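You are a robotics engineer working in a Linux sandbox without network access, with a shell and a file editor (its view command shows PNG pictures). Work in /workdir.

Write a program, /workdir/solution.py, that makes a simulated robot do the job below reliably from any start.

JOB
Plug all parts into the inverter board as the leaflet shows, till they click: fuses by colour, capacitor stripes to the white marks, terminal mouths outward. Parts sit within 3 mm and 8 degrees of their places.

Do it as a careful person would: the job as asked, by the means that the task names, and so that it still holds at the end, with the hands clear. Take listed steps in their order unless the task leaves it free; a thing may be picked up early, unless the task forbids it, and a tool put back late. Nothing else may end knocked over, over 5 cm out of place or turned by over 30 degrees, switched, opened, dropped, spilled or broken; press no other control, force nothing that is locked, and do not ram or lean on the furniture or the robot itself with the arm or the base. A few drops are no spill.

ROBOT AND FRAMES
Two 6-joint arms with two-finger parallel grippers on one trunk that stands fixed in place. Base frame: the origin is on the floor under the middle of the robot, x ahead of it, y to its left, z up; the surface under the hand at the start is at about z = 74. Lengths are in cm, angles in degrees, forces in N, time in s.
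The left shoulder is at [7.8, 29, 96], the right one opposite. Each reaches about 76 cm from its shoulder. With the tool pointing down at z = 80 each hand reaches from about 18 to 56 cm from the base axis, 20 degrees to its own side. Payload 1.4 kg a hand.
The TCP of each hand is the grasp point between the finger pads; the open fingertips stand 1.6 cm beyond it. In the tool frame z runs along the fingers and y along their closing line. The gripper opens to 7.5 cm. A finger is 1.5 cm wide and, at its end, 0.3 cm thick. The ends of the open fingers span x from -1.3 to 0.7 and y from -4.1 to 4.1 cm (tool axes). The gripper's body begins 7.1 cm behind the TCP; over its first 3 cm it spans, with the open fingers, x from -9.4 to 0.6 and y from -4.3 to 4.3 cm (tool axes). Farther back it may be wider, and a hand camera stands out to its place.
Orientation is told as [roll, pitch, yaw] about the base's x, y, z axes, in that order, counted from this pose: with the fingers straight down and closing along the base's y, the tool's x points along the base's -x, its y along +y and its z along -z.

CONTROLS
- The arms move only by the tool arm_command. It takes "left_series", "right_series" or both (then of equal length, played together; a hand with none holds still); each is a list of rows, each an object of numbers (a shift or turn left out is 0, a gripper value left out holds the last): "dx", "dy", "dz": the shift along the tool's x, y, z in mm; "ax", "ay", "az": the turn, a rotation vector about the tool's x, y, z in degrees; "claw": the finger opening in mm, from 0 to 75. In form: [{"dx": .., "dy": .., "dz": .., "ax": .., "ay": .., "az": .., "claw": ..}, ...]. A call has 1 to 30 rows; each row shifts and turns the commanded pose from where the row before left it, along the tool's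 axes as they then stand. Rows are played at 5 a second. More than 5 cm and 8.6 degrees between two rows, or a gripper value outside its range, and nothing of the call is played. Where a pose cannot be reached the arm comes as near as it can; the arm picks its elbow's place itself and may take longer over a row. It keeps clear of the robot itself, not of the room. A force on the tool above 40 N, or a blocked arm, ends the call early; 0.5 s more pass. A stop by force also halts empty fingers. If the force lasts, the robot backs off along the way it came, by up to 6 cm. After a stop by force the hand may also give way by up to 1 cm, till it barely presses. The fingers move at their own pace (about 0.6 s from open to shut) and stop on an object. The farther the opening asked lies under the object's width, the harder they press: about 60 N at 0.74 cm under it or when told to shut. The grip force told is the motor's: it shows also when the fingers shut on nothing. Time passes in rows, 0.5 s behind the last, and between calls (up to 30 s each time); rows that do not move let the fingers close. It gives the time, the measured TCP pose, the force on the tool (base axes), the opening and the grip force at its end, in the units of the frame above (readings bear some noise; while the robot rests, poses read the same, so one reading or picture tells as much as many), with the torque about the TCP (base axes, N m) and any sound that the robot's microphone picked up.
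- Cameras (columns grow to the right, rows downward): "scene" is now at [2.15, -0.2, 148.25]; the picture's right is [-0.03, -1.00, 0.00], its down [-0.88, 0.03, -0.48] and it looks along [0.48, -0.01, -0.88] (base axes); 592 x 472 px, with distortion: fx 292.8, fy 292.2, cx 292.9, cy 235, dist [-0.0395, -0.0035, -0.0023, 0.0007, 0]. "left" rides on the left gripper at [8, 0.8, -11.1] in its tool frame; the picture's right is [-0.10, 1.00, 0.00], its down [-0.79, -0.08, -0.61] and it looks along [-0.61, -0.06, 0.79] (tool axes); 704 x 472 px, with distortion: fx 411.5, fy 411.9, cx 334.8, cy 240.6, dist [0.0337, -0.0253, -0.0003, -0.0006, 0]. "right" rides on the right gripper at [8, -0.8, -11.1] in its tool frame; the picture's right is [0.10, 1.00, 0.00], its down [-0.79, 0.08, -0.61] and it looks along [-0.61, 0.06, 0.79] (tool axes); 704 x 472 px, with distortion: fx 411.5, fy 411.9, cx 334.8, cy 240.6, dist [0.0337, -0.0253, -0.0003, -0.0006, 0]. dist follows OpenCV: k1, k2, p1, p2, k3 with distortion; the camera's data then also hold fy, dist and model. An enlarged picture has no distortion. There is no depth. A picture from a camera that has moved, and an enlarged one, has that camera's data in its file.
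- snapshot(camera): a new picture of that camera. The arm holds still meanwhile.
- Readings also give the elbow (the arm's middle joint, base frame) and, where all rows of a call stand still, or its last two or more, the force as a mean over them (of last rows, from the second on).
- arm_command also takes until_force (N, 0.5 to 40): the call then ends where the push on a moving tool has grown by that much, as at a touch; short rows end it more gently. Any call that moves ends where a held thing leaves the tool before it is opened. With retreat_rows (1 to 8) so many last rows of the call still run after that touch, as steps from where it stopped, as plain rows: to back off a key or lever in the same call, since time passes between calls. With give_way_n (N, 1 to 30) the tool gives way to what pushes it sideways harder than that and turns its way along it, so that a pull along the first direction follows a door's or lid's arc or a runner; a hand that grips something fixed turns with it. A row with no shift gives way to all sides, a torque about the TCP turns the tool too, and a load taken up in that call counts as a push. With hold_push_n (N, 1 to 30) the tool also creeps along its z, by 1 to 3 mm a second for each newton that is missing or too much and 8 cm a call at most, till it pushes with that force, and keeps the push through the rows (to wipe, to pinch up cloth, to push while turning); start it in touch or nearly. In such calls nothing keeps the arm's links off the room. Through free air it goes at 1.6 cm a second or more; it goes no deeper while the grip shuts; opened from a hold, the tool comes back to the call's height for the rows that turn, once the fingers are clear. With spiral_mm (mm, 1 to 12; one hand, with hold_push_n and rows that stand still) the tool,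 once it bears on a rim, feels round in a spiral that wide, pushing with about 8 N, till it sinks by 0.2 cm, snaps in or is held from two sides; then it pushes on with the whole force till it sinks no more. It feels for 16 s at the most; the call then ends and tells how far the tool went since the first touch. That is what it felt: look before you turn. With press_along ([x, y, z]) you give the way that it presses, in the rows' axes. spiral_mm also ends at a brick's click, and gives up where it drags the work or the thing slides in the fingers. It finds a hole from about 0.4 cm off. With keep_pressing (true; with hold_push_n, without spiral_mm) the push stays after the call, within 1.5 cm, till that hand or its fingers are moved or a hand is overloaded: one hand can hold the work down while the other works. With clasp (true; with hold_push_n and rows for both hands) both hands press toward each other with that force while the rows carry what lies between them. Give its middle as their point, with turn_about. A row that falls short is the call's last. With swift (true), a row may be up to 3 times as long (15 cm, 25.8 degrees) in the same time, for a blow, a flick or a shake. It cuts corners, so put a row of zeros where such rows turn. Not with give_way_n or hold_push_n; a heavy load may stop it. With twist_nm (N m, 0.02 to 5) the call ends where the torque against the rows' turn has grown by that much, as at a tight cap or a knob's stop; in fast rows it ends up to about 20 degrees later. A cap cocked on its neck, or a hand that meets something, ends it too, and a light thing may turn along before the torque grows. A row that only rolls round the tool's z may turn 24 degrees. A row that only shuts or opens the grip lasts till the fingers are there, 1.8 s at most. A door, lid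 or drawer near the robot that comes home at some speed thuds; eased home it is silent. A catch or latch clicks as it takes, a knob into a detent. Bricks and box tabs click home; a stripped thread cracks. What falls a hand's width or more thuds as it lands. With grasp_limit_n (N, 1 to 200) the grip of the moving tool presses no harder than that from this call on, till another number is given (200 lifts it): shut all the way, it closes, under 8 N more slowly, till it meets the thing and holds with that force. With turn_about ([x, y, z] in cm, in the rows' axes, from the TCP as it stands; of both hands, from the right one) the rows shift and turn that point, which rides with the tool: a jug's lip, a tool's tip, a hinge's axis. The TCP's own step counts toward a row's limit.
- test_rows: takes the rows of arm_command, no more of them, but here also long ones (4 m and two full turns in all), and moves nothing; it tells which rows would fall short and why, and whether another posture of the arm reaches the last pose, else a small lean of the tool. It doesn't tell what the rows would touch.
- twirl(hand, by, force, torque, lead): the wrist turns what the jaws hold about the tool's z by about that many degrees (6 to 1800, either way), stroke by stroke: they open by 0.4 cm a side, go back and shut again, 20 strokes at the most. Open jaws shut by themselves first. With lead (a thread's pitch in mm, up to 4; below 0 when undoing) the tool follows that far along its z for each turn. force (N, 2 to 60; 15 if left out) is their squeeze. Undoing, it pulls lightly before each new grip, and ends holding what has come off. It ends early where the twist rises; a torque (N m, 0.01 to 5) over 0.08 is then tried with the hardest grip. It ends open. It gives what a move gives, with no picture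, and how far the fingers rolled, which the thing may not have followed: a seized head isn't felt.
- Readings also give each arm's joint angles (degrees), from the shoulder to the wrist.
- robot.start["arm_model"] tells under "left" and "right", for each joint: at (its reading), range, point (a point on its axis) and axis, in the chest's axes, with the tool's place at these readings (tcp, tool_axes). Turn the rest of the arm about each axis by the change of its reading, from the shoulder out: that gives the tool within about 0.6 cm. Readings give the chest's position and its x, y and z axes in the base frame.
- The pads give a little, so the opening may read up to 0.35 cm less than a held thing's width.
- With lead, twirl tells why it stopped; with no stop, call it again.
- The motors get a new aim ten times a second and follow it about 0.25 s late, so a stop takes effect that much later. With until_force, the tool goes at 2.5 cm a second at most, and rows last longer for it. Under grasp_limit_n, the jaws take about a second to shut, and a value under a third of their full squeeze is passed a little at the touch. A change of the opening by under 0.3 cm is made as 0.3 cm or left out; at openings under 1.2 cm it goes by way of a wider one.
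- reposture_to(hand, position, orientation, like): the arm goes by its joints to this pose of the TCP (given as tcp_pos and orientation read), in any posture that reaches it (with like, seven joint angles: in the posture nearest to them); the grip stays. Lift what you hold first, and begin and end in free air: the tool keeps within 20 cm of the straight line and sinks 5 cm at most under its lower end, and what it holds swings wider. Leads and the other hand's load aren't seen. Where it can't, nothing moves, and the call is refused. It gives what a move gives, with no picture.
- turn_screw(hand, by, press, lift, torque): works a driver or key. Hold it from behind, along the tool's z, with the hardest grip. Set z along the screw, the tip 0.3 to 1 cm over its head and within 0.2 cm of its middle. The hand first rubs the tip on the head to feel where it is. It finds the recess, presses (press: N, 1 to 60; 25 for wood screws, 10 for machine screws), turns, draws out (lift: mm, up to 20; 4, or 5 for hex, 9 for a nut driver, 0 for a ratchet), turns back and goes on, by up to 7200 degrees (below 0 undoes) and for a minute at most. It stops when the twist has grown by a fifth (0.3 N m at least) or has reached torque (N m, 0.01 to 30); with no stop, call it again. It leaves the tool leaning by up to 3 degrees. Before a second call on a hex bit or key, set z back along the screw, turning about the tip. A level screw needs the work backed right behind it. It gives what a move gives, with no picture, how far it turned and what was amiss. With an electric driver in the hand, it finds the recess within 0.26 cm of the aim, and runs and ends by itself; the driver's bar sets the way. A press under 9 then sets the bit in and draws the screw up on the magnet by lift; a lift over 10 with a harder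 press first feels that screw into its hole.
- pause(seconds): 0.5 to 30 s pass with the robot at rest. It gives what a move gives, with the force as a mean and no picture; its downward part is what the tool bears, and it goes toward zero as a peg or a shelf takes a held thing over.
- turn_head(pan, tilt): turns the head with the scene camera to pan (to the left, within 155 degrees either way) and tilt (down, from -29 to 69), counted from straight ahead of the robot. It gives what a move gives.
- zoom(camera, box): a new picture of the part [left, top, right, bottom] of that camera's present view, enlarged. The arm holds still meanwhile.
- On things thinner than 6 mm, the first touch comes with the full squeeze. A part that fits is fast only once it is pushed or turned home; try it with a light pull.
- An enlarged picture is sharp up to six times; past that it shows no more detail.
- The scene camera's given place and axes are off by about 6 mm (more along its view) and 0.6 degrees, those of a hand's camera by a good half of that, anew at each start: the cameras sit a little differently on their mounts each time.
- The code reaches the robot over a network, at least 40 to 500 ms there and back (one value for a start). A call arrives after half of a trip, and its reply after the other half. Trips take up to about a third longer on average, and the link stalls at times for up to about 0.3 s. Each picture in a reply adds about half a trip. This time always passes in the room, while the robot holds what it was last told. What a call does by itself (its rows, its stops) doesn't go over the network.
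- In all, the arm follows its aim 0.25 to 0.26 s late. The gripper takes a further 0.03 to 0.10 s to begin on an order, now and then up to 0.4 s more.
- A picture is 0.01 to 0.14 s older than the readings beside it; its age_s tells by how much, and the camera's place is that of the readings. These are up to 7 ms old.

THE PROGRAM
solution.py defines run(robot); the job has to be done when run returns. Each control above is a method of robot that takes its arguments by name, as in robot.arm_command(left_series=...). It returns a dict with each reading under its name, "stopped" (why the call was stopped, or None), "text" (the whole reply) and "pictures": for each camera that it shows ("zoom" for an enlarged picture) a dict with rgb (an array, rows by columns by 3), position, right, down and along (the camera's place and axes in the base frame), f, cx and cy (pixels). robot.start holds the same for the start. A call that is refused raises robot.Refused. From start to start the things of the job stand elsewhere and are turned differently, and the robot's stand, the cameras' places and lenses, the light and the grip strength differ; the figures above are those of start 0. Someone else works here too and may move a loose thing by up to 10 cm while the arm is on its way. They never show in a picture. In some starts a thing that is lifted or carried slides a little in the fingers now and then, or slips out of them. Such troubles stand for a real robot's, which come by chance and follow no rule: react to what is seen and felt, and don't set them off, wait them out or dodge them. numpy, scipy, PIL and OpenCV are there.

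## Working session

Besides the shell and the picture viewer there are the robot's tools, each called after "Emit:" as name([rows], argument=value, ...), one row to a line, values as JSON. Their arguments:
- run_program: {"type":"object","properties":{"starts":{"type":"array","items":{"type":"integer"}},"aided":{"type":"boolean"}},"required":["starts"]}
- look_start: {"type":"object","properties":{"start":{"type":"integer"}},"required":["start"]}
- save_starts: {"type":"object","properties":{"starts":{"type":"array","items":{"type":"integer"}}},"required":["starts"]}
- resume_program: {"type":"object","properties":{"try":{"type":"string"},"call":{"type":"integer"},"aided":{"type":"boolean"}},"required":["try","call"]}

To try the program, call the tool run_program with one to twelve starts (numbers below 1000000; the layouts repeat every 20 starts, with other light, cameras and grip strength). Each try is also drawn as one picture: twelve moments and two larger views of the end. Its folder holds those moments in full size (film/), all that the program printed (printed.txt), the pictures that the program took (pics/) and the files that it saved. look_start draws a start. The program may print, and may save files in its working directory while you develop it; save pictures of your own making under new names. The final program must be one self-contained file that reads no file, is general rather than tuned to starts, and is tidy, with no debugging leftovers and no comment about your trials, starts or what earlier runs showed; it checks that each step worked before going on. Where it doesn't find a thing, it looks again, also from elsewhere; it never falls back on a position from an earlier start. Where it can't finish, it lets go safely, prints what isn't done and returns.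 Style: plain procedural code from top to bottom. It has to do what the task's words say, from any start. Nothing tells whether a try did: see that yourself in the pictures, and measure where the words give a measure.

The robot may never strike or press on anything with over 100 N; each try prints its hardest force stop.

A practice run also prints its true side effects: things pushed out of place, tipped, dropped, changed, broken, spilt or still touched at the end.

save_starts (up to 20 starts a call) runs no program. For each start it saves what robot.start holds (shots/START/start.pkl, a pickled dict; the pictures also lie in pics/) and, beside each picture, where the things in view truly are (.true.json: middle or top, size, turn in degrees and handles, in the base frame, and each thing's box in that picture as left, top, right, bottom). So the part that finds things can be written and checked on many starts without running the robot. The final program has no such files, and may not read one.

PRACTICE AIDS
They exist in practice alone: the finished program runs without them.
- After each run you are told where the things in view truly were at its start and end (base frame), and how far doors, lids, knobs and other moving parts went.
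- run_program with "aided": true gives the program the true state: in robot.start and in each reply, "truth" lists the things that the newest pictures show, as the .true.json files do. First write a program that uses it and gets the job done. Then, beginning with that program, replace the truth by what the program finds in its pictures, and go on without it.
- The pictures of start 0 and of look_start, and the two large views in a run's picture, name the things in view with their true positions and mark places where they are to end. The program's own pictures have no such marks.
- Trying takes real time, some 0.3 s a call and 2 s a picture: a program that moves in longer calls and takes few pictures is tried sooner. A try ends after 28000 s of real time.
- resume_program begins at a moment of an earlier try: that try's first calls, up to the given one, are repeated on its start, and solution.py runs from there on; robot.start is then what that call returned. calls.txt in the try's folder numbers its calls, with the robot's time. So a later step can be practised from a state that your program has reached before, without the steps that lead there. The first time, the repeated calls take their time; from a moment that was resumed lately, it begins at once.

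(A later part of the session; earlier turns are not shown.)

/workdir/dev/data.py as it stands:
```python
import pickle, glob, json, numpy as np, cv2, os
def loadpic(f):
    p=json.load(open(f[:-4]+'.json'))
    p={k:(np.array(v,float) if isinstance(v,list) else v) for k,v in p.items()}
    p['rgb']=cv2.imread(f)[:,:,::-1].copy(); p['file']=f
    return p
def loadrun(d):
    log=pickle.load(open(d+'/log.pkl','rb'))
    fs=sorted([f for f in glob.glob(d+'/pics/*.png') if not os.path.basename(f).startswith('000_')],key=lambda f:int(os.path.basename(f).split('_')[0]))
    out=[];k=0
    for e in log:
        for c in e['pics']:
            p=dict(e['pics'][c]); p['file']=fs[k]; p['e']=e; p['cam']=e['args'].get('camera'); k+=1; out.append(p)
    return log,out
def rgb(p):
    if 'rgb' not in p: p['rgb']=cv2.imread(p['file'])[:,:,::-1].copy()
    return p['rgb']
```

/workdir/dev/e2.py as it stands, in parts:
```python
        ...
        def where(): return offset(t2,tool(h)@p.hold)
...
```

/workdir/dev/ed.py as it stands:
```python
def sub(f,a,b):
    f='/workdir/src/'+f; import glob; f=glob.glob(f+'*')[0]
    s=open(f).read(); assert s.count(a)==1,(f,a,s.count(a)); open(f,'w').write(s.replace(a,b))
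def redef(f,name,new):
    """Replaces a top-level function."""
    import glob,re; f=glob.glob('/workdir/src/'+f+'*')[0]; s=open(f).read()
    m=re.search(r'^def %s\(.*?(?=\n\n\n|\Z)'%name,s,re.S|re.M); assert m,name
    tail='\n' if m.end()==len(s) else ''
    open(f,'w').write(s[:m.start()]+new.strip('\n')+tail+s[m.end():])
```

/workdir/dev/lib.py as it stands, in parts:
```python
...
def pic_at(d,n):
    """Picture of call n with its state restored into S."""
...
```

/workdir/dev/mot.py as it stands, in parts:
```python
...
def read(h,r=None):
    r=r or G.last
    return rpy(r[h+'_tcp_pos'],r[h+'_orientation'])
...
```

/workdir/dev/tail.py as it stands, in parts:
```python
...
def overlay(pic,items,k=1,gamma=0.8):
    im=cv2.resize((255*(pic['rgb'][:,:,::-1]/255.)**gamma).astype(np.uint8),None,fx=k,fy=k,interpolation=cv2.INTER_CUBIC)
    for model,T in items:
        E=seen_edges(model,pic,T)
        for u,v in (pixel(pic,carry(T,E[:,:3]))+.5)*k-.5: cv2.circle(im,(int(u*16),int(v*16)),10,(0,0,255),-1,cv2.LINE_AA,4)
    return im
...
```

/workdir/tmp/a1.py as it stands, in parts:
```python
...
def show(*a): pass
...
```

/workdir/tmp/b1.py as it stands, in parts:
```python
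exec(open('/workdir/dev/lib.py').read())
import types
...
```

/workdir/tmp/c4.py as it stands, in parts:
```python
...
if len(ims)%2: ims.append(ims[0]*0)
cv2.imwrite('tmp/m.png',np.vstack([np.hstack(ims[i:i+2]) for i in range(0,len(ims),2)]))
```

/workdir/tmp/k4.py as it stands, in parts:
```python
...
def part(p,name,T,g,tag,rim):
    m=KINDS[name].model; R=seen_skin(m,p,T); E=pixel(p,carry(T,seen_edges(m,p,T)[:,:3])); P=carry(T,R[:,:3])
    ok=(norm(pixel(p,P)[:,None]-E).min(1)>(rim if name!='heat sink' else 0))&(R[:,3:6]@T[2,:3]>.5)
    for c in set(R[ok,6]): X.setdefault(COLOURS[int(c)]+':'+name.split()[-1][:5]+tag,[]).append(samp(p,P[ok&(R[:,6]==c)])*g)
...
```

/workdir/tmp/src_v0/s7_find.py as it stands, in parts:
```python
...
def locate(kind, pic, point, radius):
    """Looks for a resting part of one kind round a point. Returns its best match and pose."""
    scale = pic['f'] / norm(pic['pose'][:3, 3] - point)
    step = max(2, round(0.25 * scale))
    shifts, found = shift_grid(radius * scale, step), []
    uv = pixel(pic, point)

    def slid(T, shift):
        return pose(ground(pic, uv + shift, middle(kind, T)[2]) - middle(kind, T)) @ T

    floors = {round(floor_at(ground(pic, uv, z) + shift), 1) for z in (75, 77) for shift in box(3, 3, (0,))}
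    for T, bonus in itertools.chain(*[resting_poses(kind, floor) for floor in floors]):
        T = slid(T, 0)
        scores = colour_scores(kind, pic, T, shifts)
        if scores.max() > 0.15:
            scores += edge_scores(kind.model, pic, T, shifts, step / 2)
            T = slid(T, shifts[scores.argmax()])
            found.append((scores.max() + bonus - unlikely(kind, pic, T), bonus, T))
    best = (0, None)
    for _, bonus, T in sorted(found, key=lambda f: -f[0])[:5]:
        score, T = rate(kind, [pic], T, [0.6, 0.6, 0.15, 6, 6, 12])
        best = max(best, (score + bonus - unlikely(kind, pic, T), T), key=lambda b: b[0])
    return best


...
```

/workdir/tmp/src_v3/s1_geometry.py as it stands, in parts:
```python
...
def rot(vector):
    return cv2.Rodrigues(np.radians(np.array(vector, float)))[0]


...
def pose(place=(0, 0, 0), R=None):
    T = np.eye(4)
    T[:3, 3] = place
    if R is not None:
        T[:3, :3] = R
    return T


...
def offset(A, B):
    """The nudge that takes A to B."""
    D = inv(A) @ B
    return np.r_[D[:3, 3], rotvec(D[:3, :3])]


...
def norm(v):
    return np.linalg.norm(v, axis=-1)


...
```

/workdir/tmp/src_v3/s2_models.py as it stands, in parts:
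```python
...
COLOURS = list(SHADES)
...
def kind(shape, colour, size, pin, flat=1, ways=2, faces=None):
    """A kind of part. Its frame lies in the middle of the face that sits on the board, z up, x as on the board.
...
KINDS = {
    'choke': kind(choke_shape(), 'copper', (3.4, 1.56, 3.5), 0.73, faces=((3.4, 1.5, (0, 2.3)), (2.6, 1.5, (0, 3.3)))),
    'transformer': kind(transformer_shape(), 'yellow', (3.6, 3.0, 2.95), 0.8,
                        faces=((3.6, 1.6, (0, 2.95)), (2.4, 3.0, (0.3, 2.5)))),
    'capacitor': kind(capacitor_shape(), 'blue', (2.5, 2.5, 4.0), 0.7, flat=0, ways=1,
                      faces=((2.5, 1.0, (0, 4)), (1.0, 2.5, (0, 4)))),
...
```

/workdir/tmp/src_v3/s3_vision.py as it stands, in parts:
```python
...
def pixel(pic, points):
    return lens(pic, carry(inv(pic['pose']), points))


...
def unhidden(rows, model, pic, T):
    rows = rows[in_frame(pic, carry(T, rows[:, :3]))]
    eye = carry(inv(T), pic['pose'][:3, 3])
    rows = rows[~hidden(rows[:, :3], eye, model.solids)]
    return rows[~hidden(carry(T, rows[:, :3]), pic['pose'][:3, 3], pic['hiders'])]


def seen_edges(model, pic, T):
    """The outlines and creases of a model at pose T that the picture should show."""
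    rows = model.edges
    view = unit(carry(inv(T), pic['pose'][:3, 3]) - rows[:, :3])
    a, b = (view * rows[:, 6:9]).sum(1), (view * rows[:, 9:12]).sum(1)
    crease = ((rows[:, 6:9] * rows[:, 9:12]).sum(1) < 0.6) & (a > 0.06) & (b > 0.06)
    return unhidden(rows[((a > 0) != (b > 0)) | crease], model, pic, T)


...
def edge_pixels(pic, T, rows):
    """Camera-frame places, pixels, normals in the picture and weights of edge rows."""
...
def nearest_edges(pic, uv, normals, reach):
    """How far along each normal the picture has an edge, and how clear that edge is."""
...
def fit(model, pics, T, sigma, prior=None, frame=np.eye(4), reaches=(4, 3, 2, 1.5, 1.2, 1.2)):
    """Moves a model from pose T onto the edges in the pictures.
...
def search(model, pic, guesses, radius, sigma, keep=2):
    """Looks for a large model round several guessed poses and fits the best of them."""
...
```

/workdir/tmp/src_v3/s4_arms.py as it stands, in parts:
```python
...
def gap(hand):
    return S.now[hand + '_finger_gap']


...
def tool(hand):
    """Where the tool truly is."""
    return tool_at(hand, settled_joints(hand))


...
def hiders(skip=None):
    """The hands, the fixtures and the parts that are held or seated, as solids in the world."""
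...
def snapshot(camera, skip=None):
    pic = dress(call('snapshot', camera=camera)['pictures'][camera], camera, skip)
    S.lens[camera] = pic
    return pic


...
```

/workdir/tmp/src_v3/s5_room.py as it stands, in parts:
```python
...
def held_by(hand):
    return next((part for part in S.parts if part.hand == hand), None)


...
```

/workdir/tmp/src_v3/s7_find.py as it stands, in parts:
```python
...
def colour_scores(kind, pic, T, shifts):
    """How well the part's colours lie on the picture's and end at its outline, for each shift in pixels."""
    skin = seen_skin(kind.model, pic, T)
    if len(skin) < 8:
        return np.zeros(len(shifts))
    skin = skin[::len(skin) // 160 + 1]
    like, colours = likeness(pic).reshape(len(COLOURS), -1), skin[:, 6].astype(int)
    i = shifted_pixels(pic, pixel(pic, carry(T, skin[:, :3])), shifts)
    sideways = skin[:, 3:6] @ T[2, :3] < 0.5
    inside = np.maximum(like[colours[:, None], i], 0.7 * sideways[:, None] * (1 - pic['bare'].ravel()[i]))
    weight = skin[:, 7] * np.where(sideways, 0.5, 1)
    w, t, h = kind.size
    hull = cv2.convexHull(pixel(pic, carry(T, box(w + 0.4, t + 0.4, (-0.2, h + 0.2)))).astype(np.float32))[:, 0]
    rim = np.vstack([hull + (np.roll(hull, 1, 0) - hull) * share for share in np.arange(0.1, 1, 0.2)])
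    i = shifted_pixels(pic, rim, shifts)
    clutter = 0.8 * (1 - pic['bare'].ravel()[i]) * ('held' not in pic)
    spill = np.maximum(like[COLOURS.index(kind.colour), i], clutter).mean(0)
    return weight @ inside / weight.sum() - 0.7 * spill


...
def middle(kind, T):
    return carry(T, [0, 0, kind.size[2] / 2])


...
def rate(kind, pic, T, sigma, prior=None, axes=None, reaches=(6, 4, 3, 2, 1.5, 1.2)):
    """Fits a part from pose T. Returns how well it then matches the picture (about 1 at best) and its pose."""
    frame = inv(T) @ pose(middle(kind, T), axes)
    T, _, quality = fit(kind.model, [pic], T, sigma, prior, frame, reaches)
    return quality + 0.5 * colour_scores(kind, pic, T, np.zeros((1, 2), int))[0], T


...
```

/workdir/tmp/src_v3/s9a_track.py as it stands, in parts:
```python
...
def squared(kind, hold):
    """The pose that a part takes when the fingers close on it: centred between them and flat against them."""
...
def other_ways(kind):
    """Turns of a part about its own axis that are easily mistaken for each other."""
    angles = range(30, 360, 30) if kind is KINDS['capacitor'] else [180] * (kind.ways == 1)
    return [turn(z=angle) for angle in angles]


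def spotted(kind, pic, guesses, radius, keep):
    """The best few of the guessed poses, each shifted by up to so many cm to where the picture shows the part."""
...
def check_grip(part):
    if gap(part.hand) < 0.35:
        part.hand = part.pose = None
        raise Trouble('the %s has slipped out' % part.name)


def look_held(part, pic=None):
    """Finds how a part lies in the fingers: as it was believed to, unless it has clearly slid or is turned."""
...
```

```bash
cd /workdir && cat > tmp/b2.py <<'E'
exec(open('/workdir/dev/lib.py').read())
d=sys.argv[1]; ims=[]
for n in map(int,sys.argv[2:]):
    p=pic_at(d,n); part=held_by(p['camera']); kind=part.kind; A=tool(part.hand)
    p=dict(p,hiders=hiders(part),held=True); known=squared(kind,part.hold); centre=middle(kind,known)
    for tilt in (0,7,-7,-22):
        T=A@pose(centre,rot([0,tilt,0]))@pose(-centre)@known
        if tilt: T=spotted(kind,p,[T],1.1,1)[0]
        s,T=rate(kind,p,A@squared(kind,inv(A)@T),[.3,.07,.3,.6,4,.6],axes=A[:3,:3])
        E=seen_edges(kind.model,p,T); _,uv,nrm,w=edge_pixels(p,T,E); miss,clear=nearest_edges(p,uv,nrm,1.2); g=clear*np.exp(-.5*(miss/.9)**2)
        print(n,tilt,'%.2f'%s,'col %.2f'%colour_scores(kind,p,T,np.zeros((1,2),int))[0],len(E),'w %.0f match %.0f'%(w.sum(),(w*g).sum()),offset(known,inv(A)@T))
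        k=3; im=overlay(p,[],k)
        for (u,v),gg in zip((uv+.5)*k-.5,g): cv2.circle(im,(int(u),int(v)),1,(0,int(255*gg),int(255*(1-gg))),-1)
        u,v=(pixel(p,middle(kind,T))*k).astype(int); ims.append(im[max(v-220,0):max(v-220,0)+440,u-150:u+150])
cv2.imwrite('tmp/m.png',np.vstack([np.hstack(ims[i:i+4]) for i in range(0,len(ims),4)]))
E
rm -f tmp/m.png; OMP_NUM_THREADS=1 python3 tmp/b2.py runs/023_start6 771 994
```

```text
771 0 0.67 col 0.13 159 w 142 match 85 [-0.02  0.04 -0.01  0.14 -0.93 -0.15]
771 7 0.52 col 0.11 160 w 151 match 70 [-0.09  0.04 -0.19  0.11  6.15 -0.13]
771 -7 0.66 col 0.11 161 w 142 match 84 [-0.02  0.04  0.04  0.26 -2.36 -0.13]
771 -22 0.89 col 0.67 170 w 127 match 70 [  0.15   0.04  -0.16   0.15 -22.05  -0.12]
994 0 0.57 col 0.28 154 w 140 match 60 [-0.09  0.03 -0.06  0.05  0.65 -0.02]
994 7 0.63 col 0.49 130 w 123 match 48 [ 0.04  0.02  0.01  0.09  4.81 -0.04]
994 -7 0.70 col 0.33 147 w 128 match 68 [ 0.27  0.02 -0.04  0.02 -4.36 -0.05]
994 -22 0.82 col 0.56 157 w 113 match 62 [  0.34   0.03  -0.04   0.07 -24.    -0.04]
```

View /workdir/tmp/m.png

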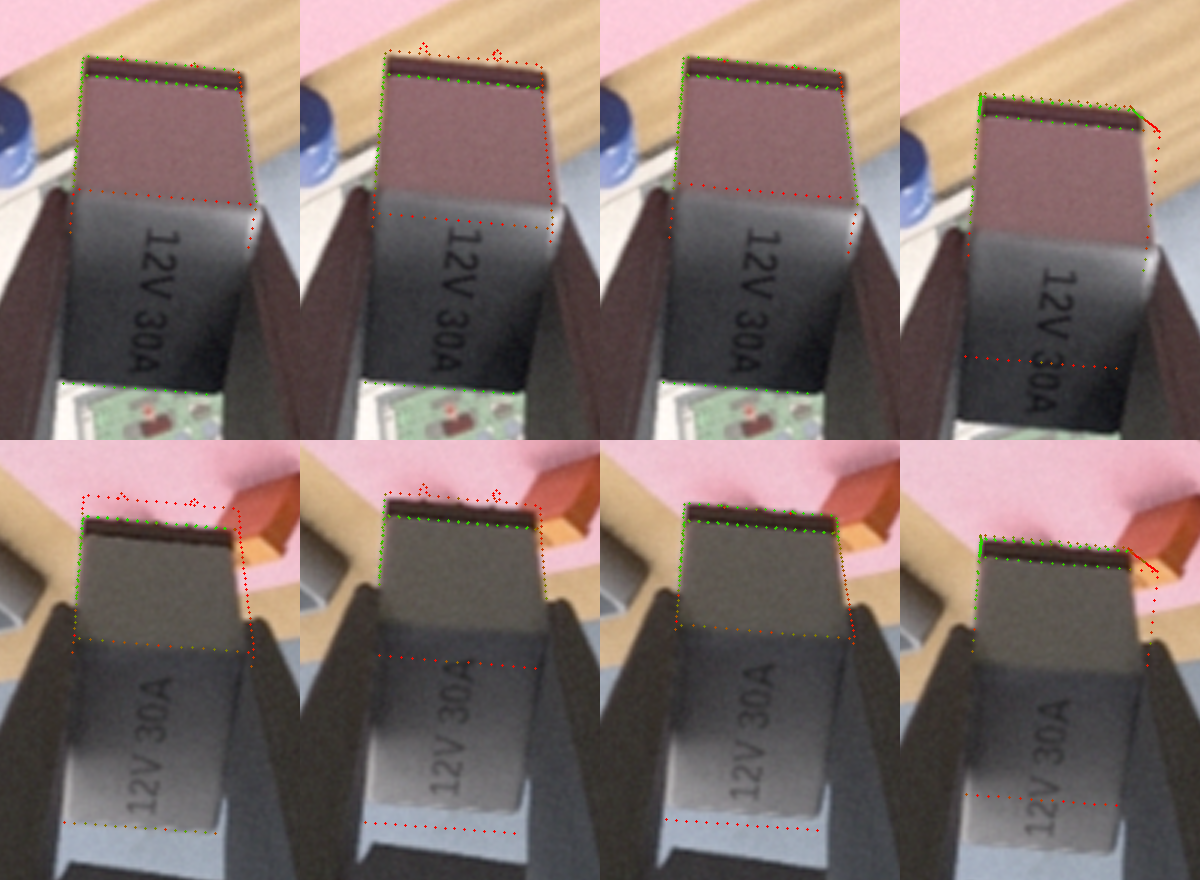

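```bash
cd /workdir && cat > tmp/b3.py <<'E'
import sys,re,glob,numpy as np
for d in sorted(glob.glob(sys.argv[1])):
    L=open(d+'/out.txt').read().split('\n'); name=''
    for i,l in enumerate(L):
        if ' held ' in l: name=l.split('held ')[1].split(' gap')[0]
        m=re.search(r'^\[(\d+).*moved (\S+) \[(.*)\]',l)
        if m and 'giver' not in l:
            v=np.array(list(map(float,m[3].split())))
            if np.linalg.norm(v[3:])>4.5 and name!='capacitor' or np.linalg.norm(v[3:5])>4.5 or np.linalg.norm(v[:3])>.45:
                prev=[x for x in L[max(0,i-4):i] if any(k in x for k in('taken','gripped','LAND','PRESS','OPTIONS'))]
                nxt=''
                for x in L[i+1:]:
                    if ' LAND ' in x: nxt+='L'
                    if 'lay at' in x: nxt+='P'
                    if ' taken ' in x: nxt+='h' if 'NOT' in x else 'H'
                    if '=====' in x: nxt+=x.split()[-5][0]; break
                print(d[5:],m[1],name,m[2],'[%s]'%m[3],prev[-1].split()[2] if prev else '',nxt[:14])
E
python3 tmp/b3.py 'runs/02[023]_*'
```

```text
020_start3 120 transformer 0.47 [0.13 -.30 -.02 .03 .00 27] gripped PHLT
020_start5 768 yellow fuse 0.75 [0.16 .02 .11 .06 -8.98 .03] taken LLLLLLLT
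022_start14 234 capacitor 0.76 [-.03 -.09 .56 -21 7.12 1.23] OPTIONS HLLLLT
022_start14 236 capacitor 0.92 [-.03 -.21 -.20 -7.49 .88 .91] OPTIONS HLLLLT
022_start14 315 heat sink 0.85 [-.02 -.74 .14 3.96 .20 -1.27] OPTIONS HLLT
022_start14 356 driver 0.57 [0.10 -.23 .00 -.00 -.02 8.63] gripped HPHLT
022_start14 370 driver 0.76 [-.01 -.13 -.21 -14 .01 -.05] OPTIONS PHLT
022_start5 470 green fuse 0.89 [0.16 -.08 .12 -.22 -8.46 -.04] taken LLLLLLLLLLLLLL
022_start5 495 green fuse 0.83 [0.45 -.01 -.61 .01 2.95 .01] PRESS LLLLLLLLLLLLLL
022_start8 92 choke 0.87 [0.01 -.03 .02 -.01 -.07 -7.21] OPTIONS HLLLLLLLLLLLLL
022_start9 278 heat sink 0.86 [-.46 -.04 .17 -.19 1.23 .11] OPTIONS LLT
022_start9 434 orange fuse 0.82 [0.26 -.04 -.10 -.07 -6.95 -.06] taken LLT
022_start9 442 orange fuse 0.90 [-.10 -.00 .02 -.04 6.28 -.03] LAND LT
022_start9 466 green fuse 1.08 [0.00 -.08 .00 -4.60 .07 .03] OPTIONS HLLT
022_start9 475 green fuse 0.68 [0.07 .04 -.04 .02 4.53 .07] taken LLT
022_start9 478 green fuse 0.69 [0.09 -.06 -.02 -.09 -6.45 -.08] OPTIONS LLT
023_start0 456 yellow fuse 0.97 [0.19 .02 .09 .16 -9.30 .00] taken LLLLLT
023_start0 495 yellow fuse 0.77 [-.38 -.01 .11 -.00 6.75 -.05] PRESS LLT
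023_start1 759 driver 0.91 [0.12 -.01 -.07 .10 -5.27 .09] taken LT
023_start1 762 driver 0.74 [-.28 -.00 -.03 .12 5.59 -.05] OPTIONS LT
023_start2 90 choke 0.87 [0.04 -.03 -.06 -.04 5.66 -.03] taken LT
023_start2 393 orange fuse 0.97 [-.01 -.06 -.09 -6.01 .13 .04] gripped HHHPHLT
023_start6 771 relay 0.89 [0.16 .04 -.17 .15 -22 -.11] taken LLLLLLLLLLLLLL
023_start6 994 relay 0.83 [0.35 .03 -.06 .06 -24 -.04] taken LLLLLLLLLLLLLF
023_start7 399 driver 0.81 [-.01 .54 .30 12 .15 -.28] gripped HLLT
023_start7 566 green fuse 0.85 [0.03 -.01 .19 .05 -13 .03] taken LLLLPHLT
023_start7 617 green fuse 0.76 [0.92 -.04 -.67 -.01 -19 -.05] PRESS PHLT
023_start7 626 green fuse 0.64 [0.25 .00 -.21 .00 -8.53 .00] OPTIONS PHLT
023_start7 632 green fuse 0.74 [-.12 .05 .72 .07 -3.33 .07]  PHLT
023_start7 644 green fuse 0.59 [0.15 .04 -.48 -.08 -.78 -.02] gripped HLT
```

```bash
cd /workdir && cat > tmp/b2.py <<'E'
exec(open('/workdir/dev/lib.py').read())
ims=[]
for a in sys.argv[1:]:
    d,n=a.split(':'); d='runs/'+d; n=int(n)
    p=pic_at(d,n); part=held_by(p['camera']); kind=part.kind; A=tool(part.hand)
    p=dict(p,hiders=hiders(part),held=True); known=squared(kind,part.hold); centre=middle(kind,known)
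    for tilt in (0,-9):
        T=A@pose(centre,rot([0,tilt,0]))@pose(-centre)@known
        T=spotted(kind,p,[T],1.1 if tilt else .4,1)[0]
        s,T=rate(kind,p,A@squared(kind,inv(A)@T),[.3,.07,.3,.6,1.2,.6],axes=A[:3,:3])
        E=seen_edges(kind.model,p,T); _,uv,nrm,w=edge_pixels(p,T,E); miss,clear=nearest_edges(p,uv,nrm,1.2); g=clear*np.exp(-.5*(miss/.9)**2)
        print(n,tilt,'%.2f'%s,'col %.2f'%colour_scores(kind,p,T,np.zeros((1,2),int))[0],len(E),'w %.0f match %.0f'%(w.sum(),(w*g).sum()),offset(known,inv(A)@T))
        k=4; im=overlay(p,[],k)
        for (u,v),gg in zip((uv+.5)*k-.5,g): cv2.circle(im,(int(u),int(v)),1,(255*(gg>.4),int(255*gg),int(255*(1-gg))),-1)
        u,v=(pixel(p,middle(kind,T))*k).astype(int); ims.append(im[max(v-270,0):max(v-270,0)+540,u-100:u+100])
cv2.imwrite('tmp/m.png',np.vstack([np.hstack(ims[i:i+8]) for i in range(0,len(ims),8)]))
E
rm -f tmp/m.png; OMP_NUM_THREADS=1 python3 tmp/b2.py 022_start5:470 023_start0:456 023_start7:566 022_start9:434
```

```text
470 0 0.53 col 0.27 72 w 70 match 28 [-0.04 -0.04 -0.02 -0.05 -0.06 -0.07]Traceback (most recent call last):
  File "/workdir/tmp/b2.py", line 14, in <module>
    for (u,v),gg in zip((uv+.5)*k-.5,g): cv2.circle(im,(int(u),int(v)),1,(255*(gg>.4),int(255*gg),int(255*(1-gg))),-1)
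                                         ~~~~~~~~~~^^^^^^^^^^^^^^^^^^^^^^^^^^^^^^^^^^^^^^^^^^^^^^^^^^^^^^^^^^^^^^^^^^^
cv2.error: OpenCV(4.12.0) :-1: error: (-5:Bad argument) in function 'circle'
> Overload resolution failed:
>  - Scalar value for argument 'color' is not numeric
>  - Scalar value for argument 'color' is not numeric
```

View /workdir/tmp/m.png

```text
The path /workdir/tmp/m.png does not exist. Please provide a valid path.
```

```bash
cd /workdir && sed -i 's/(255\*(gg>.4),/(255*int(gg>.4),/' tmp/b2.py; OMP_NUM_THREADS=1 python3 tmp/b2.py 022_start5:470 023_start0:456 023_start7:566 022_start9:434
```

```text
470 0 0.53 col 0.27 72 w 70 match 28 [-0.04 -0.04 -0.02 -0.05 -0.06 -0.07]
470 -9 0.51 col 0.34 70 w 64 match 22 [-0.15 -0.01  0.1  -0.    8.77 -0.03]
456 0 0.82 col 0.58 77 w 74 match 39 [-0.01  0.   -0.    0.07 -0.01 -0.06]
456 -9 0.64 col 0.55 70 w 63 match 24 [-0.24 -0.01  0.15 -0.03  9.8  -0.04]
566 0 0.70 col 0.37 73 w 70 match 37 [-0.21 -0.02  0.   -0.09  0.29  0.04]
566 -9 0.65 col 0.40 69 w 62 match 28 [-0.32 -0.01  0.   -0.08  9.32  0.03]
434 0 0.71 col 0.60 78 w 75 match 31 [ 0.19 -0.02 -0.14  0.02 -1.08 -0.04]
434 -9 0.62 col 0.60 73 w 66 match 21 [ 0.05 -0.02 -0.15 -0.01  8.16 -0.04]
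```

View /workdir/tmp/m.png

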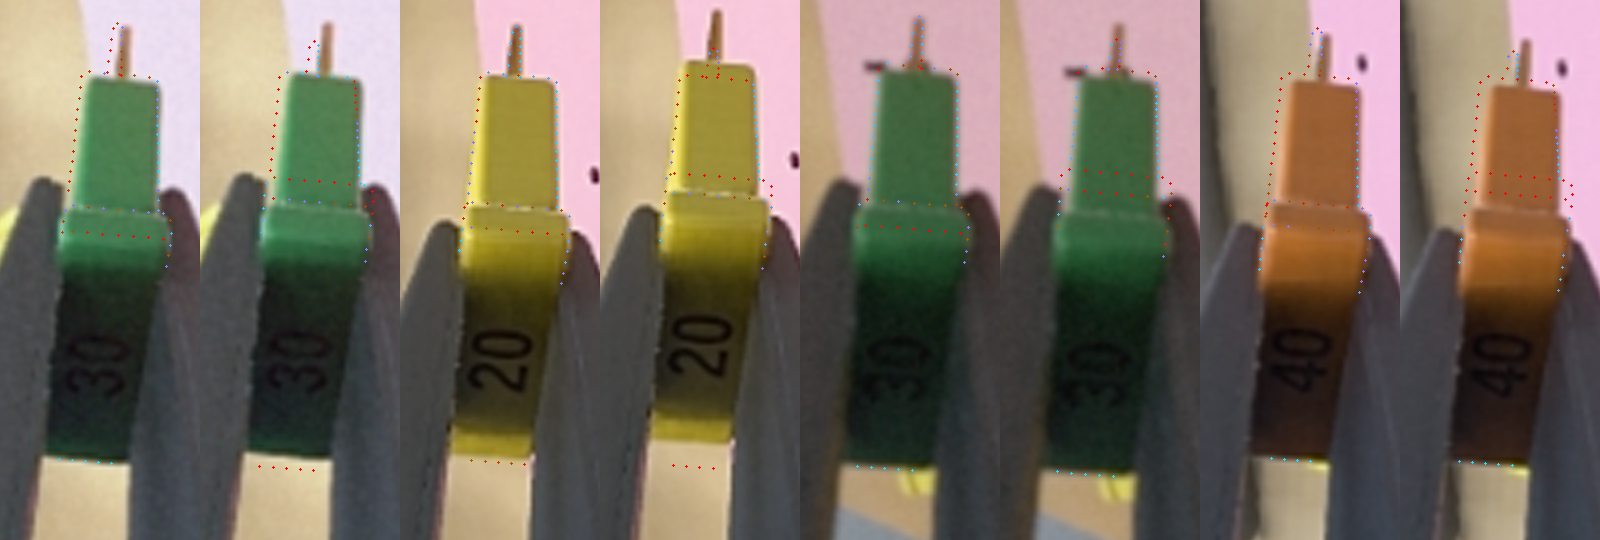

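```bash
cd /workdir && cat dev/ed.py; grep -n "rate(" src/*.py | cut -c1-150; cat > tmp/b4.py <<'E'
# offline look_held: real jumps and synthetic slides
exec(open('/workdir/dev/lib.py').read())
say=show=lambda *a:None
if os.environ.get('X'): exec(os.environ['X'])
cases='022_start5:470 023_start0:456 023_start7:566 022_start9:434 022_start9:475 023_start1:759 023_start2:90 023_start6:771 023_start6:994 | 022_start14:234 022_start14:315 022_start14:370 022_start9:278 023_start7:399 023_start7:617 022_start5:495'.split()
def look(p,part):
    try: look_held(part,[p])
    except Exception as e: 
        if isinstance(e,Trouble): return
        look_held(part,p)
if sys.argv[1]=='a':
  for a in cases:
    if a=='|': print(); continue
    d,n=a.split(':'); p=pic_at('runs/'+d,int(n)); part=held_by(p['camera']); h=part.hold; look(p,part)
    print(a,part.name,offset(h,part.hold).round(2),part.firm)
else:
  rng=np.random.default_rng(0); res={}
  for d in sorted(glob.glob('runs/02[23]_*'))[::2]:
    L=open(d+'/out.txt').read().split('\n')
    # the first ABOVE picture of a part that went in at the first landing
    last=0
    for i,l in enumerate(L):
        if '=====' in l:
            seg=L[last:i]; last=i; ab=[x for x in seg if 'ABOVE' in x]
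            if len(ab)==1 and 'True' in l:
                n=int(re.match(r'\[(\d+)',ab[0])[1]); p=pic_at(d,n); part=held_by(p['camera']); good=part.hold; c=middle(part.kind,good)
                out=[]
                for sh,t in ((0,0),(.4,3),(.6,12)):
                    a=rng.uniform(0,6.28); part.hold=pose(c+sh*np.array([np.cos(a),0,np.sin(a)]),rot([0,t*rng.choice([-1,1]),0]))@pose(-c)@good
                    look(p,part); out+=[norm(middle(part.kind,part.hold)-c),np.degrees(norm(part.hold[:3,2]-good[:3,2]))]
                res.setdefault(part.name.split()[-1],[]).append(out)
  for k,v in res.items():
    v=np.array(v); print('%-12s n%2d'%(k,len(v)),'median',np.median(v,0).round(2),'bad',((v[:,::2]>.25)|(v[:,1::2]>4.5)).sum(0))
E
export OMP_NUM_THREADS=1; python3 tmp/b4.py a > tmp/b4a.txt & python3 tmp/b4.py b; wait; cat tmp/b4a.txt
```

```text
def sub(f,a,b):
    f='/workdir/src/'+f; import glob; f=glob.glob(f+'*')[0]
    s=open(f).read(); assert s.count(a)==1,(f,a,s.count(a)); open(f,'w').write(s.replace(a,b))
def redef(f,name,new):
    """Replaces a top-level function."""
    import glob,re; f=glob.glob('/workdir/src/'+f+'*')[0]; s=open(f).read()
    m=re.search(r'^def %s\(.*?(?=\n\n\n|\Z)'%name,s,re.S|re.M); assert m,name
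    tail='\n' if m.end()==len(s) else ''
    open(f,'w').write(s[:m.start()]+new.strip('\n')+tail+s[m.end():])
src/s1_geometry.py:106:    for j, angle in enumerate(q - np.array([0, 0, 90, 90, 90, 0])):
src/s2_models.py:31:    for k, (corners, colour, weight) in enumerate(pieces):
src/s2_models.py:51:    for k, piece in enumerate(pieces):
src/s3_vision.py:124:    for n, reach in enumerate(reaches):
src/s4_arms.py:96:def calibrate(hand):
src/s6_setup.py:65:        calibrate(hand)
src/s6_setup.py:103:    for n, q in enumerate(board_views(hand)):
src/s7_find.py:80:def rate(kind, pic, T, sigma, prior=None, axes=None, reaches=(6, 4, 3, 2, 1.5, 1.2)):
src/s7_find.py:117:        score, T = rate(kind, pic, T, [0.6, 0.6, 0.15, 6, 6, 12])
src/s8_plan.py:158:            for n, faces in enumerate(SHUT_HAND):
src/s9a_track.py:166:        score, T = rate(kind, pic, A @ squared(kind, inv(A) @ T), sigma, axes=A[:3, :3])
src/s9b_skills.py:85:        score, seen = rate(kind, pic, spotted(kind, pic, [T], 0.8, 1)[0], [0.3] * 3 + [1.5] * 3, prior=T)
src/s9b_skills.py:305:            right, wrong = (rate(kind, view, T, [0.15, 0.15, 0.1, 1, 1, 2])[0] for T in (part.pose, turned))
choke        n 4 median [ 0.06  0.49  0.22  3.76  0.58 12.  ] bad [0 3 4]
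fuse         n11 median [ 0.03  0.16  0.19  2.88  0.46 10.52] bad [0 3 8]
terminal     n 7 median [0.02 0.19 0.15 0.6  0.14 2.9 ] bad [0 0 3]
transformer  n 4 median [0.03 0.47 0.07 0.56 0.12 0.74] bad [0 0 0]
capacitor    n 9 median [0.01 0.13 0.07 0.45 0.18 0.74] bad [0 2 4]
sink         n 3 median [ 0.05  0.42  0.29  1.93  0.63 12.39] bad [0 2 3]
driver       n 4 median [0.04 0.82 0.28 3.48 0.37 6.84] bad [0 2 2]
relay        n 5 median [ 0.07  0.62  0.15  1.12  0.63 11.49] bad [0 1 4]
022_start5:470 green fuse [ 0.16 -0.08  0.12 -0.22 -8.46 -0.04] True
023_start0:456 yellow fuse [ 0.19  0.02  0.09  0.16 -9.3   0.  ] True
023_start7:566 green fuse [  0.03  -0.01   0.19   0.05 -12.91   0.03] True
022_start9:434 orange fuse [ 0.26 -0.04 -0.1  -0.07 -6.95 -0.06] True
022_start9:475 green fuse [ 0.07  0.04 -0.04  0.02  4.53  0.07] True
023_start1:759 driver [ 0.12 -0.01 -0.07  0.1  -5.27  0.09] True
023_start2:90 choke [ 0.04 -0.03 -0.06 -0.04  5.66 -0.03] True
023_start6:771 relay [  0.16   0.04  -0.17   0.15 -22.1   -0.11] True
023_start6:994 relay [  0.35   0.03  -0.06   0.06 -24.02  -0.04] True

022_start14:234 capacitor [ -0.03  -0.09   0.56 -21.01   7.12   1.23] True
022_start14:315 heat sink [-0.02 -0.74  0.14  3.96  0.2  -1.27] True
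022_start14:370 driver [ -0.01  -0.13  -0.21 -13.51   0.01  -0.05] True
022_start9:278 heat sink [-0.46 -0.04  0.17 -0.19  1.23  0.11] True
023_start7:399 driver [-0.01  0.54  0.3  11.56  0.15 -0.28] True
023_start7:617 green fuse [  0.92  -0.04  -0.67  -0.01 -18.91  -0.05] True
022_start5:495 green fuse [ 0.45 -0.01 -0.61  0.01  2.95  0.01] True
```

```bash
cd /workdir && python3 - <<'E'
import sys; sys.path.insert(0,'/workdir/dev')
from ed import *
sub('s3',"""    return unhidden(rows[((a > 0) != (b > 0)) | crease], model, pic, T)
""","""    if 'held' in pic:  # creases hardly show in the shade of the fingers
        rows = np.c_[rows[:, :12], rows[:, 12] * np.where(crease, 0.4, 1)]
    return unhidden(rows[((a > 0) != (b > 0)) | crease], model, pic, T)
""")
sub('s7',"""    sideways = skin[:, 3:6] @ T[2, :3] < 0.5
    inside = np.maximum(like[colours[:, None], i], 0.7 * sideways[:, None] * (1 - pic['bare'].ravel()[i]))
    weight = skin[:, 7] * np.where(sideways, 0.5, 1)
""","""    shaded = (skin[:, 3:6] @ T[2, :3] < 0.5) | ('held' in pic)
    mirrors = (colours == COLOURS.index('grey')) & ('held' in pic)
    inside = np.maximum(like[colours[:, None], i], 0.7 * shaded[:, None] * (1 - pic['bare'].ravel()[i] * ~mirrors[:, None]))
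    weight = skin[:, 7] * np.where(shaded, 0.5, 1)
""")
redef('s7','rate','''
def rate(kind, pics, T, sigma, prior=None, axes=None):
    """Fits a part from pose T. Returns how well it then matches the pictures (about 1 at best) and its pose."""
    frame = inv(T) @ pose(middle(kind, T), axes)
    T, _, quality = fit(kind.model, pics, T, sigma, prior, frame, reaches=(6, 4, 3, 2, 1.5, 1.2))
    return quality + 0.5 * np.mean([colour_scores(kind, pic, T, np.zeros((1, 2), int)) for pic in pics]), T
''')
sub('s7',"rate(kind, pic, T, [0.6","rate(kind, [pic], T, [0.6")
sub('s9b',"rate(kind, pic, spotted","rate(kind, [pic], spotted")
sub('s9b',"rate(kind, view, T","rate(kind, [view], T")
redef('s9a','look_held','''
def look_held(part, pics=None):
    """Finds how a part lies in the fingers: as it was believed to, unless it has clearly slid or is turned."""
    check_grip(part)
    kind, A, known = part.kind, tool(part.hand), squared(part.kind, part.hold)
    pics = [dict(pic, hiders=hiders(part), held=True) for pic in pics or [snapshot(part.hand)]]
    roll, centre = 8 * (kind is KINDS['capacitor']), middle(kind, known)
    inertia = 0.06 if len(pics) == 1 else 0.015

    def refit(T, shift, tilt):
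        sigma = np.array([shift, 0.07, shift, 0.6, tilt, 0.6]) + np.r_[0, 0, 0, roll * abs(known[:3, 2])]
        score, T = rate(kind, pics, A @ squared(kind, inv(A) @ T), sigma, axes=A[:3, :3])
        hold, seen = inv(A) @ T, np.array([len(seen_edges(kind.model, pic, T)) for pic in pics])
        surprise = (norm(middle(kind, hold) - centre) / 0.2) ** 2 + (norm(hold[:3, 2] - known[:3, 2]) / 0.04) ** 2
        turned = norm(hold[:3, 0] - known[:3, 0]) > 0.5
        return score * np.mean(seen / (seen + 15)) - inertia * np.log1p(surprise) - 0.04 * turned, score, T

    tilts = [A @ pose(centre, rot([0, tilt, 0])) @ pose(-centre) @ known for tilt in (0, -7, 7, -15, 15, -25, 25)]
    fits = [refit(tilts[0], 0.12, 1.2)]
    fits += [refit(T, 0.3, 3) for pic in pics for T in spotted(kind, pic, tilts[:1], 0.5, 1) + spotted(kind, pic, tilts, 1.1, 3)]
    say('  held', part.name, 'gap', gap(part.hand), *[np.array(f[:2]) for f in fits])  #dev
    best = max(fits, key=lambda f: f[0])
    if other_ways(kind):
        ways = spotted(kind, pics[0], [best[2] @ way for way in other_ways(kind)], 0.2, 2)
        best = max([best] + [refit(T, 0.12, 1.2) for T in ways], key=lambda f: f[0])
    say('     moved', best[1], offset(part.hold, inv(A) @ best[2]))  #dev
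    part.hold, part.firm = inv(A) @ best[2], best[1] > 0.38
    for pic in pics: show('held' if pic is pics[0] else 'side', pic, [(kind.model, best[2])], middle(kind, best[2]))  #dev
''')
E
export OMP_NUM_THREADS=1; python3 tmp/b4.py a > tmp/b4a.txt & python3 tmp/b4.py b; wait; cat tmp/b4a.txt
```

```text
choke        n 4 median [ 0.07  0.32  0.25  3.    0.63 11.53] bad [0 3 4]
fuse         n11 median [ 0.03  0.15  0.2   2.9   0.45 11.91] bad [ 0  4 10]
terminal     n 7 median [ 0.02  0.1   0.2   3.08  0.53 11.16] bad [0 0 5]
transformer  n 4 median [0.03 0.33 0.05 0.61 0.16 0.76] bad [0 0 1]
capacitor    n 9 median [ 0.02  0.17  0.06  1.51  0.52 10.3 ] bad [0 3 7]
sink         n 3 median [ 0.04  0.33  0.08  2.26  0.52 11.6 ] bad [0 2 2]
driver       n 4 median [0.03 0.42 0.17 2.24 0.32 6.95] bad [0 1 2]
relay        n 5 median [ 0.07  0.33  0.18  1.26  0.56 11.62] bad [0 1 5]
022_start5:470 green fuse [-0.01 -0.04 -0.01 -0.04 -0.09 -0.06] True
023_start0:456 yellow fuse [-0.01  0.01  0.01  0.08 -0.03 -0.07] True
023_start7:566 green fuse [-0.21 -0.02  0.   -0.09  0.28  0.04] True
022_start9:434 orange fuse [ 0.12 -0.03 -0.18  0.01 -0.79 -0.06] True
022_start9:475 green fuse [ 0.12  0.   -0.09  0.07 -0.72  0.01] True
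023_start1:759 driver [-0.14 -0.02 -0.11  0.19  0.3  -0.06] True
023_start2:90 choke [ 0.09 -0.02 -0.11 -0.04 -0.09 -0.03] True
023_start6:771 relay [-0.02  0.04 -0.    0.15 -1.16 -0.14] True
023_start6:994 relay [ 0.34  0.02  0.25  0.06 -1.04 -0.04] True

022_start14:234 capacitor [ -0.07  -0.43   0.43 -23.45   7.24   1.01] True
022_start14:315 heat sink [-0.02 -0.74  0.13  3.83  0.23 -1.21] True
022_start14:370 driver [-0.01 -0.05 -0.19 -1.53 -0.18  0.01] True
022_start9:278 heat sink [-0.17  0.01 -0.07 -0.16 -0.65  0.04] True
023_start7:399 driver [-0.01  0.08  0.28  1.35  0.19 -0.26] True
023_start7:617 green fuse [-0.01  0.   -0.01 -0.   -0.08  0.01] True
022_start5:495 green fuse [ 0.   -0.   -0.    0.01 -0.04  0.01] True
```

```bash
cd /workdir && sed -i "s/inertia = 0.06 if/inertia = 0.04 if/; s#known\[:3, 2\]) / 0.04) \*\* 2#known[:3, 2]) / 0.05) ** 2#" src/s9a_track.py; export OMP_NUM_THREADS=1; python3 tmp/b4.py a > tmp/b4a.txt & python3 tmp/b4.py b; wait; cat tmp/b4a.txt
```

```text
choke        n 4 median [ 0.07  0.32  0.15  3.67  0.74 11.58] bad [0 2 4]
fuse         n11 median [ 0.03  0.35  0.2   2.45  0.45 10.1 ] bad [ 0  3 10]
terminal     n 7 median [0.02 0.1  0.15 3.08 0.16 3.3 ] bad [0 0 3]
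transformer  n 4 median [0.03 0.33 0.05 0.61 0.12 0.76] bad [0 0 0]
capacitor    n 9 median [0.02 0.17 0.11 0.81 0.5  3.07] bad [0 3 6]
sink         n 3 median [0.04 0.33 0.08 2.26 0.62 3.77] bad [0 2 2]
driver       n 4 median [0.04 0.42 0.17 1.51 0.35 3.25] bad [0 1 2]
relay        n 5 median [ 0.1   0.62  0.18  1.26  0.4  11.05] bad [0 1 4]
022_start5:470 green fuse [ 0.13 -0.08  0.1  -0.22 -8.28 -0.06] True
023_start0:456 yellow fuse [ 0.02  0.01  0.03  0.08 -0.72 -0.07] True
023_start7:566 green fuse [-0.21 -0.02  0.   -0.09  0.28  0.04] True
022_start9:434 orange fuse [ 0.12 -0.03 -0.18  0.01 -0.79 -0.06] True
022_start9:475 green fuse [ 0.12  0.   -0.09  0.07 -0.72  0.01] True
023_start1:759 driver [-0.14 -0.02 -0.11  0.19  0.3  -0.06] True
023_start2:90 choke [ 0.04 -0.03 -0.05 -0.04  5.76 -0.04] True
023_start6:771 relay [-0.02  0.04 -0.    0.15 -1.16 -0.14] True
023_start6:994 relay [ 0.29  0.02 -0.04  0.   -5.64 -0.04] True

022_start14:234 capacitor [ -0.07  -0.43   0.43 -23.45   7.24   1.01] True
022_start14:315 heat sink [-0.02 -0.74  0.13  3.83  0.23 -1.21] True
022_start14:370 driver [-0.01 -0.05 -0.19 -1.53 -0.18  0.01] True
022_start9:278 heat sink [-0.17  0.01 -0.07 -0.16 -0.65  0.04] True
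023_start7:399 driver [-0.01  0.55  0.36 12.57  0.16 -0.27] True
023_start7:617 green fuse [-0.04 -0.   -0.03 -0.01 -0.08  0.01] True
022_start5:495 green fuse [ 0.   -0.   -0.    0.01 -0.04  0.01] True
```

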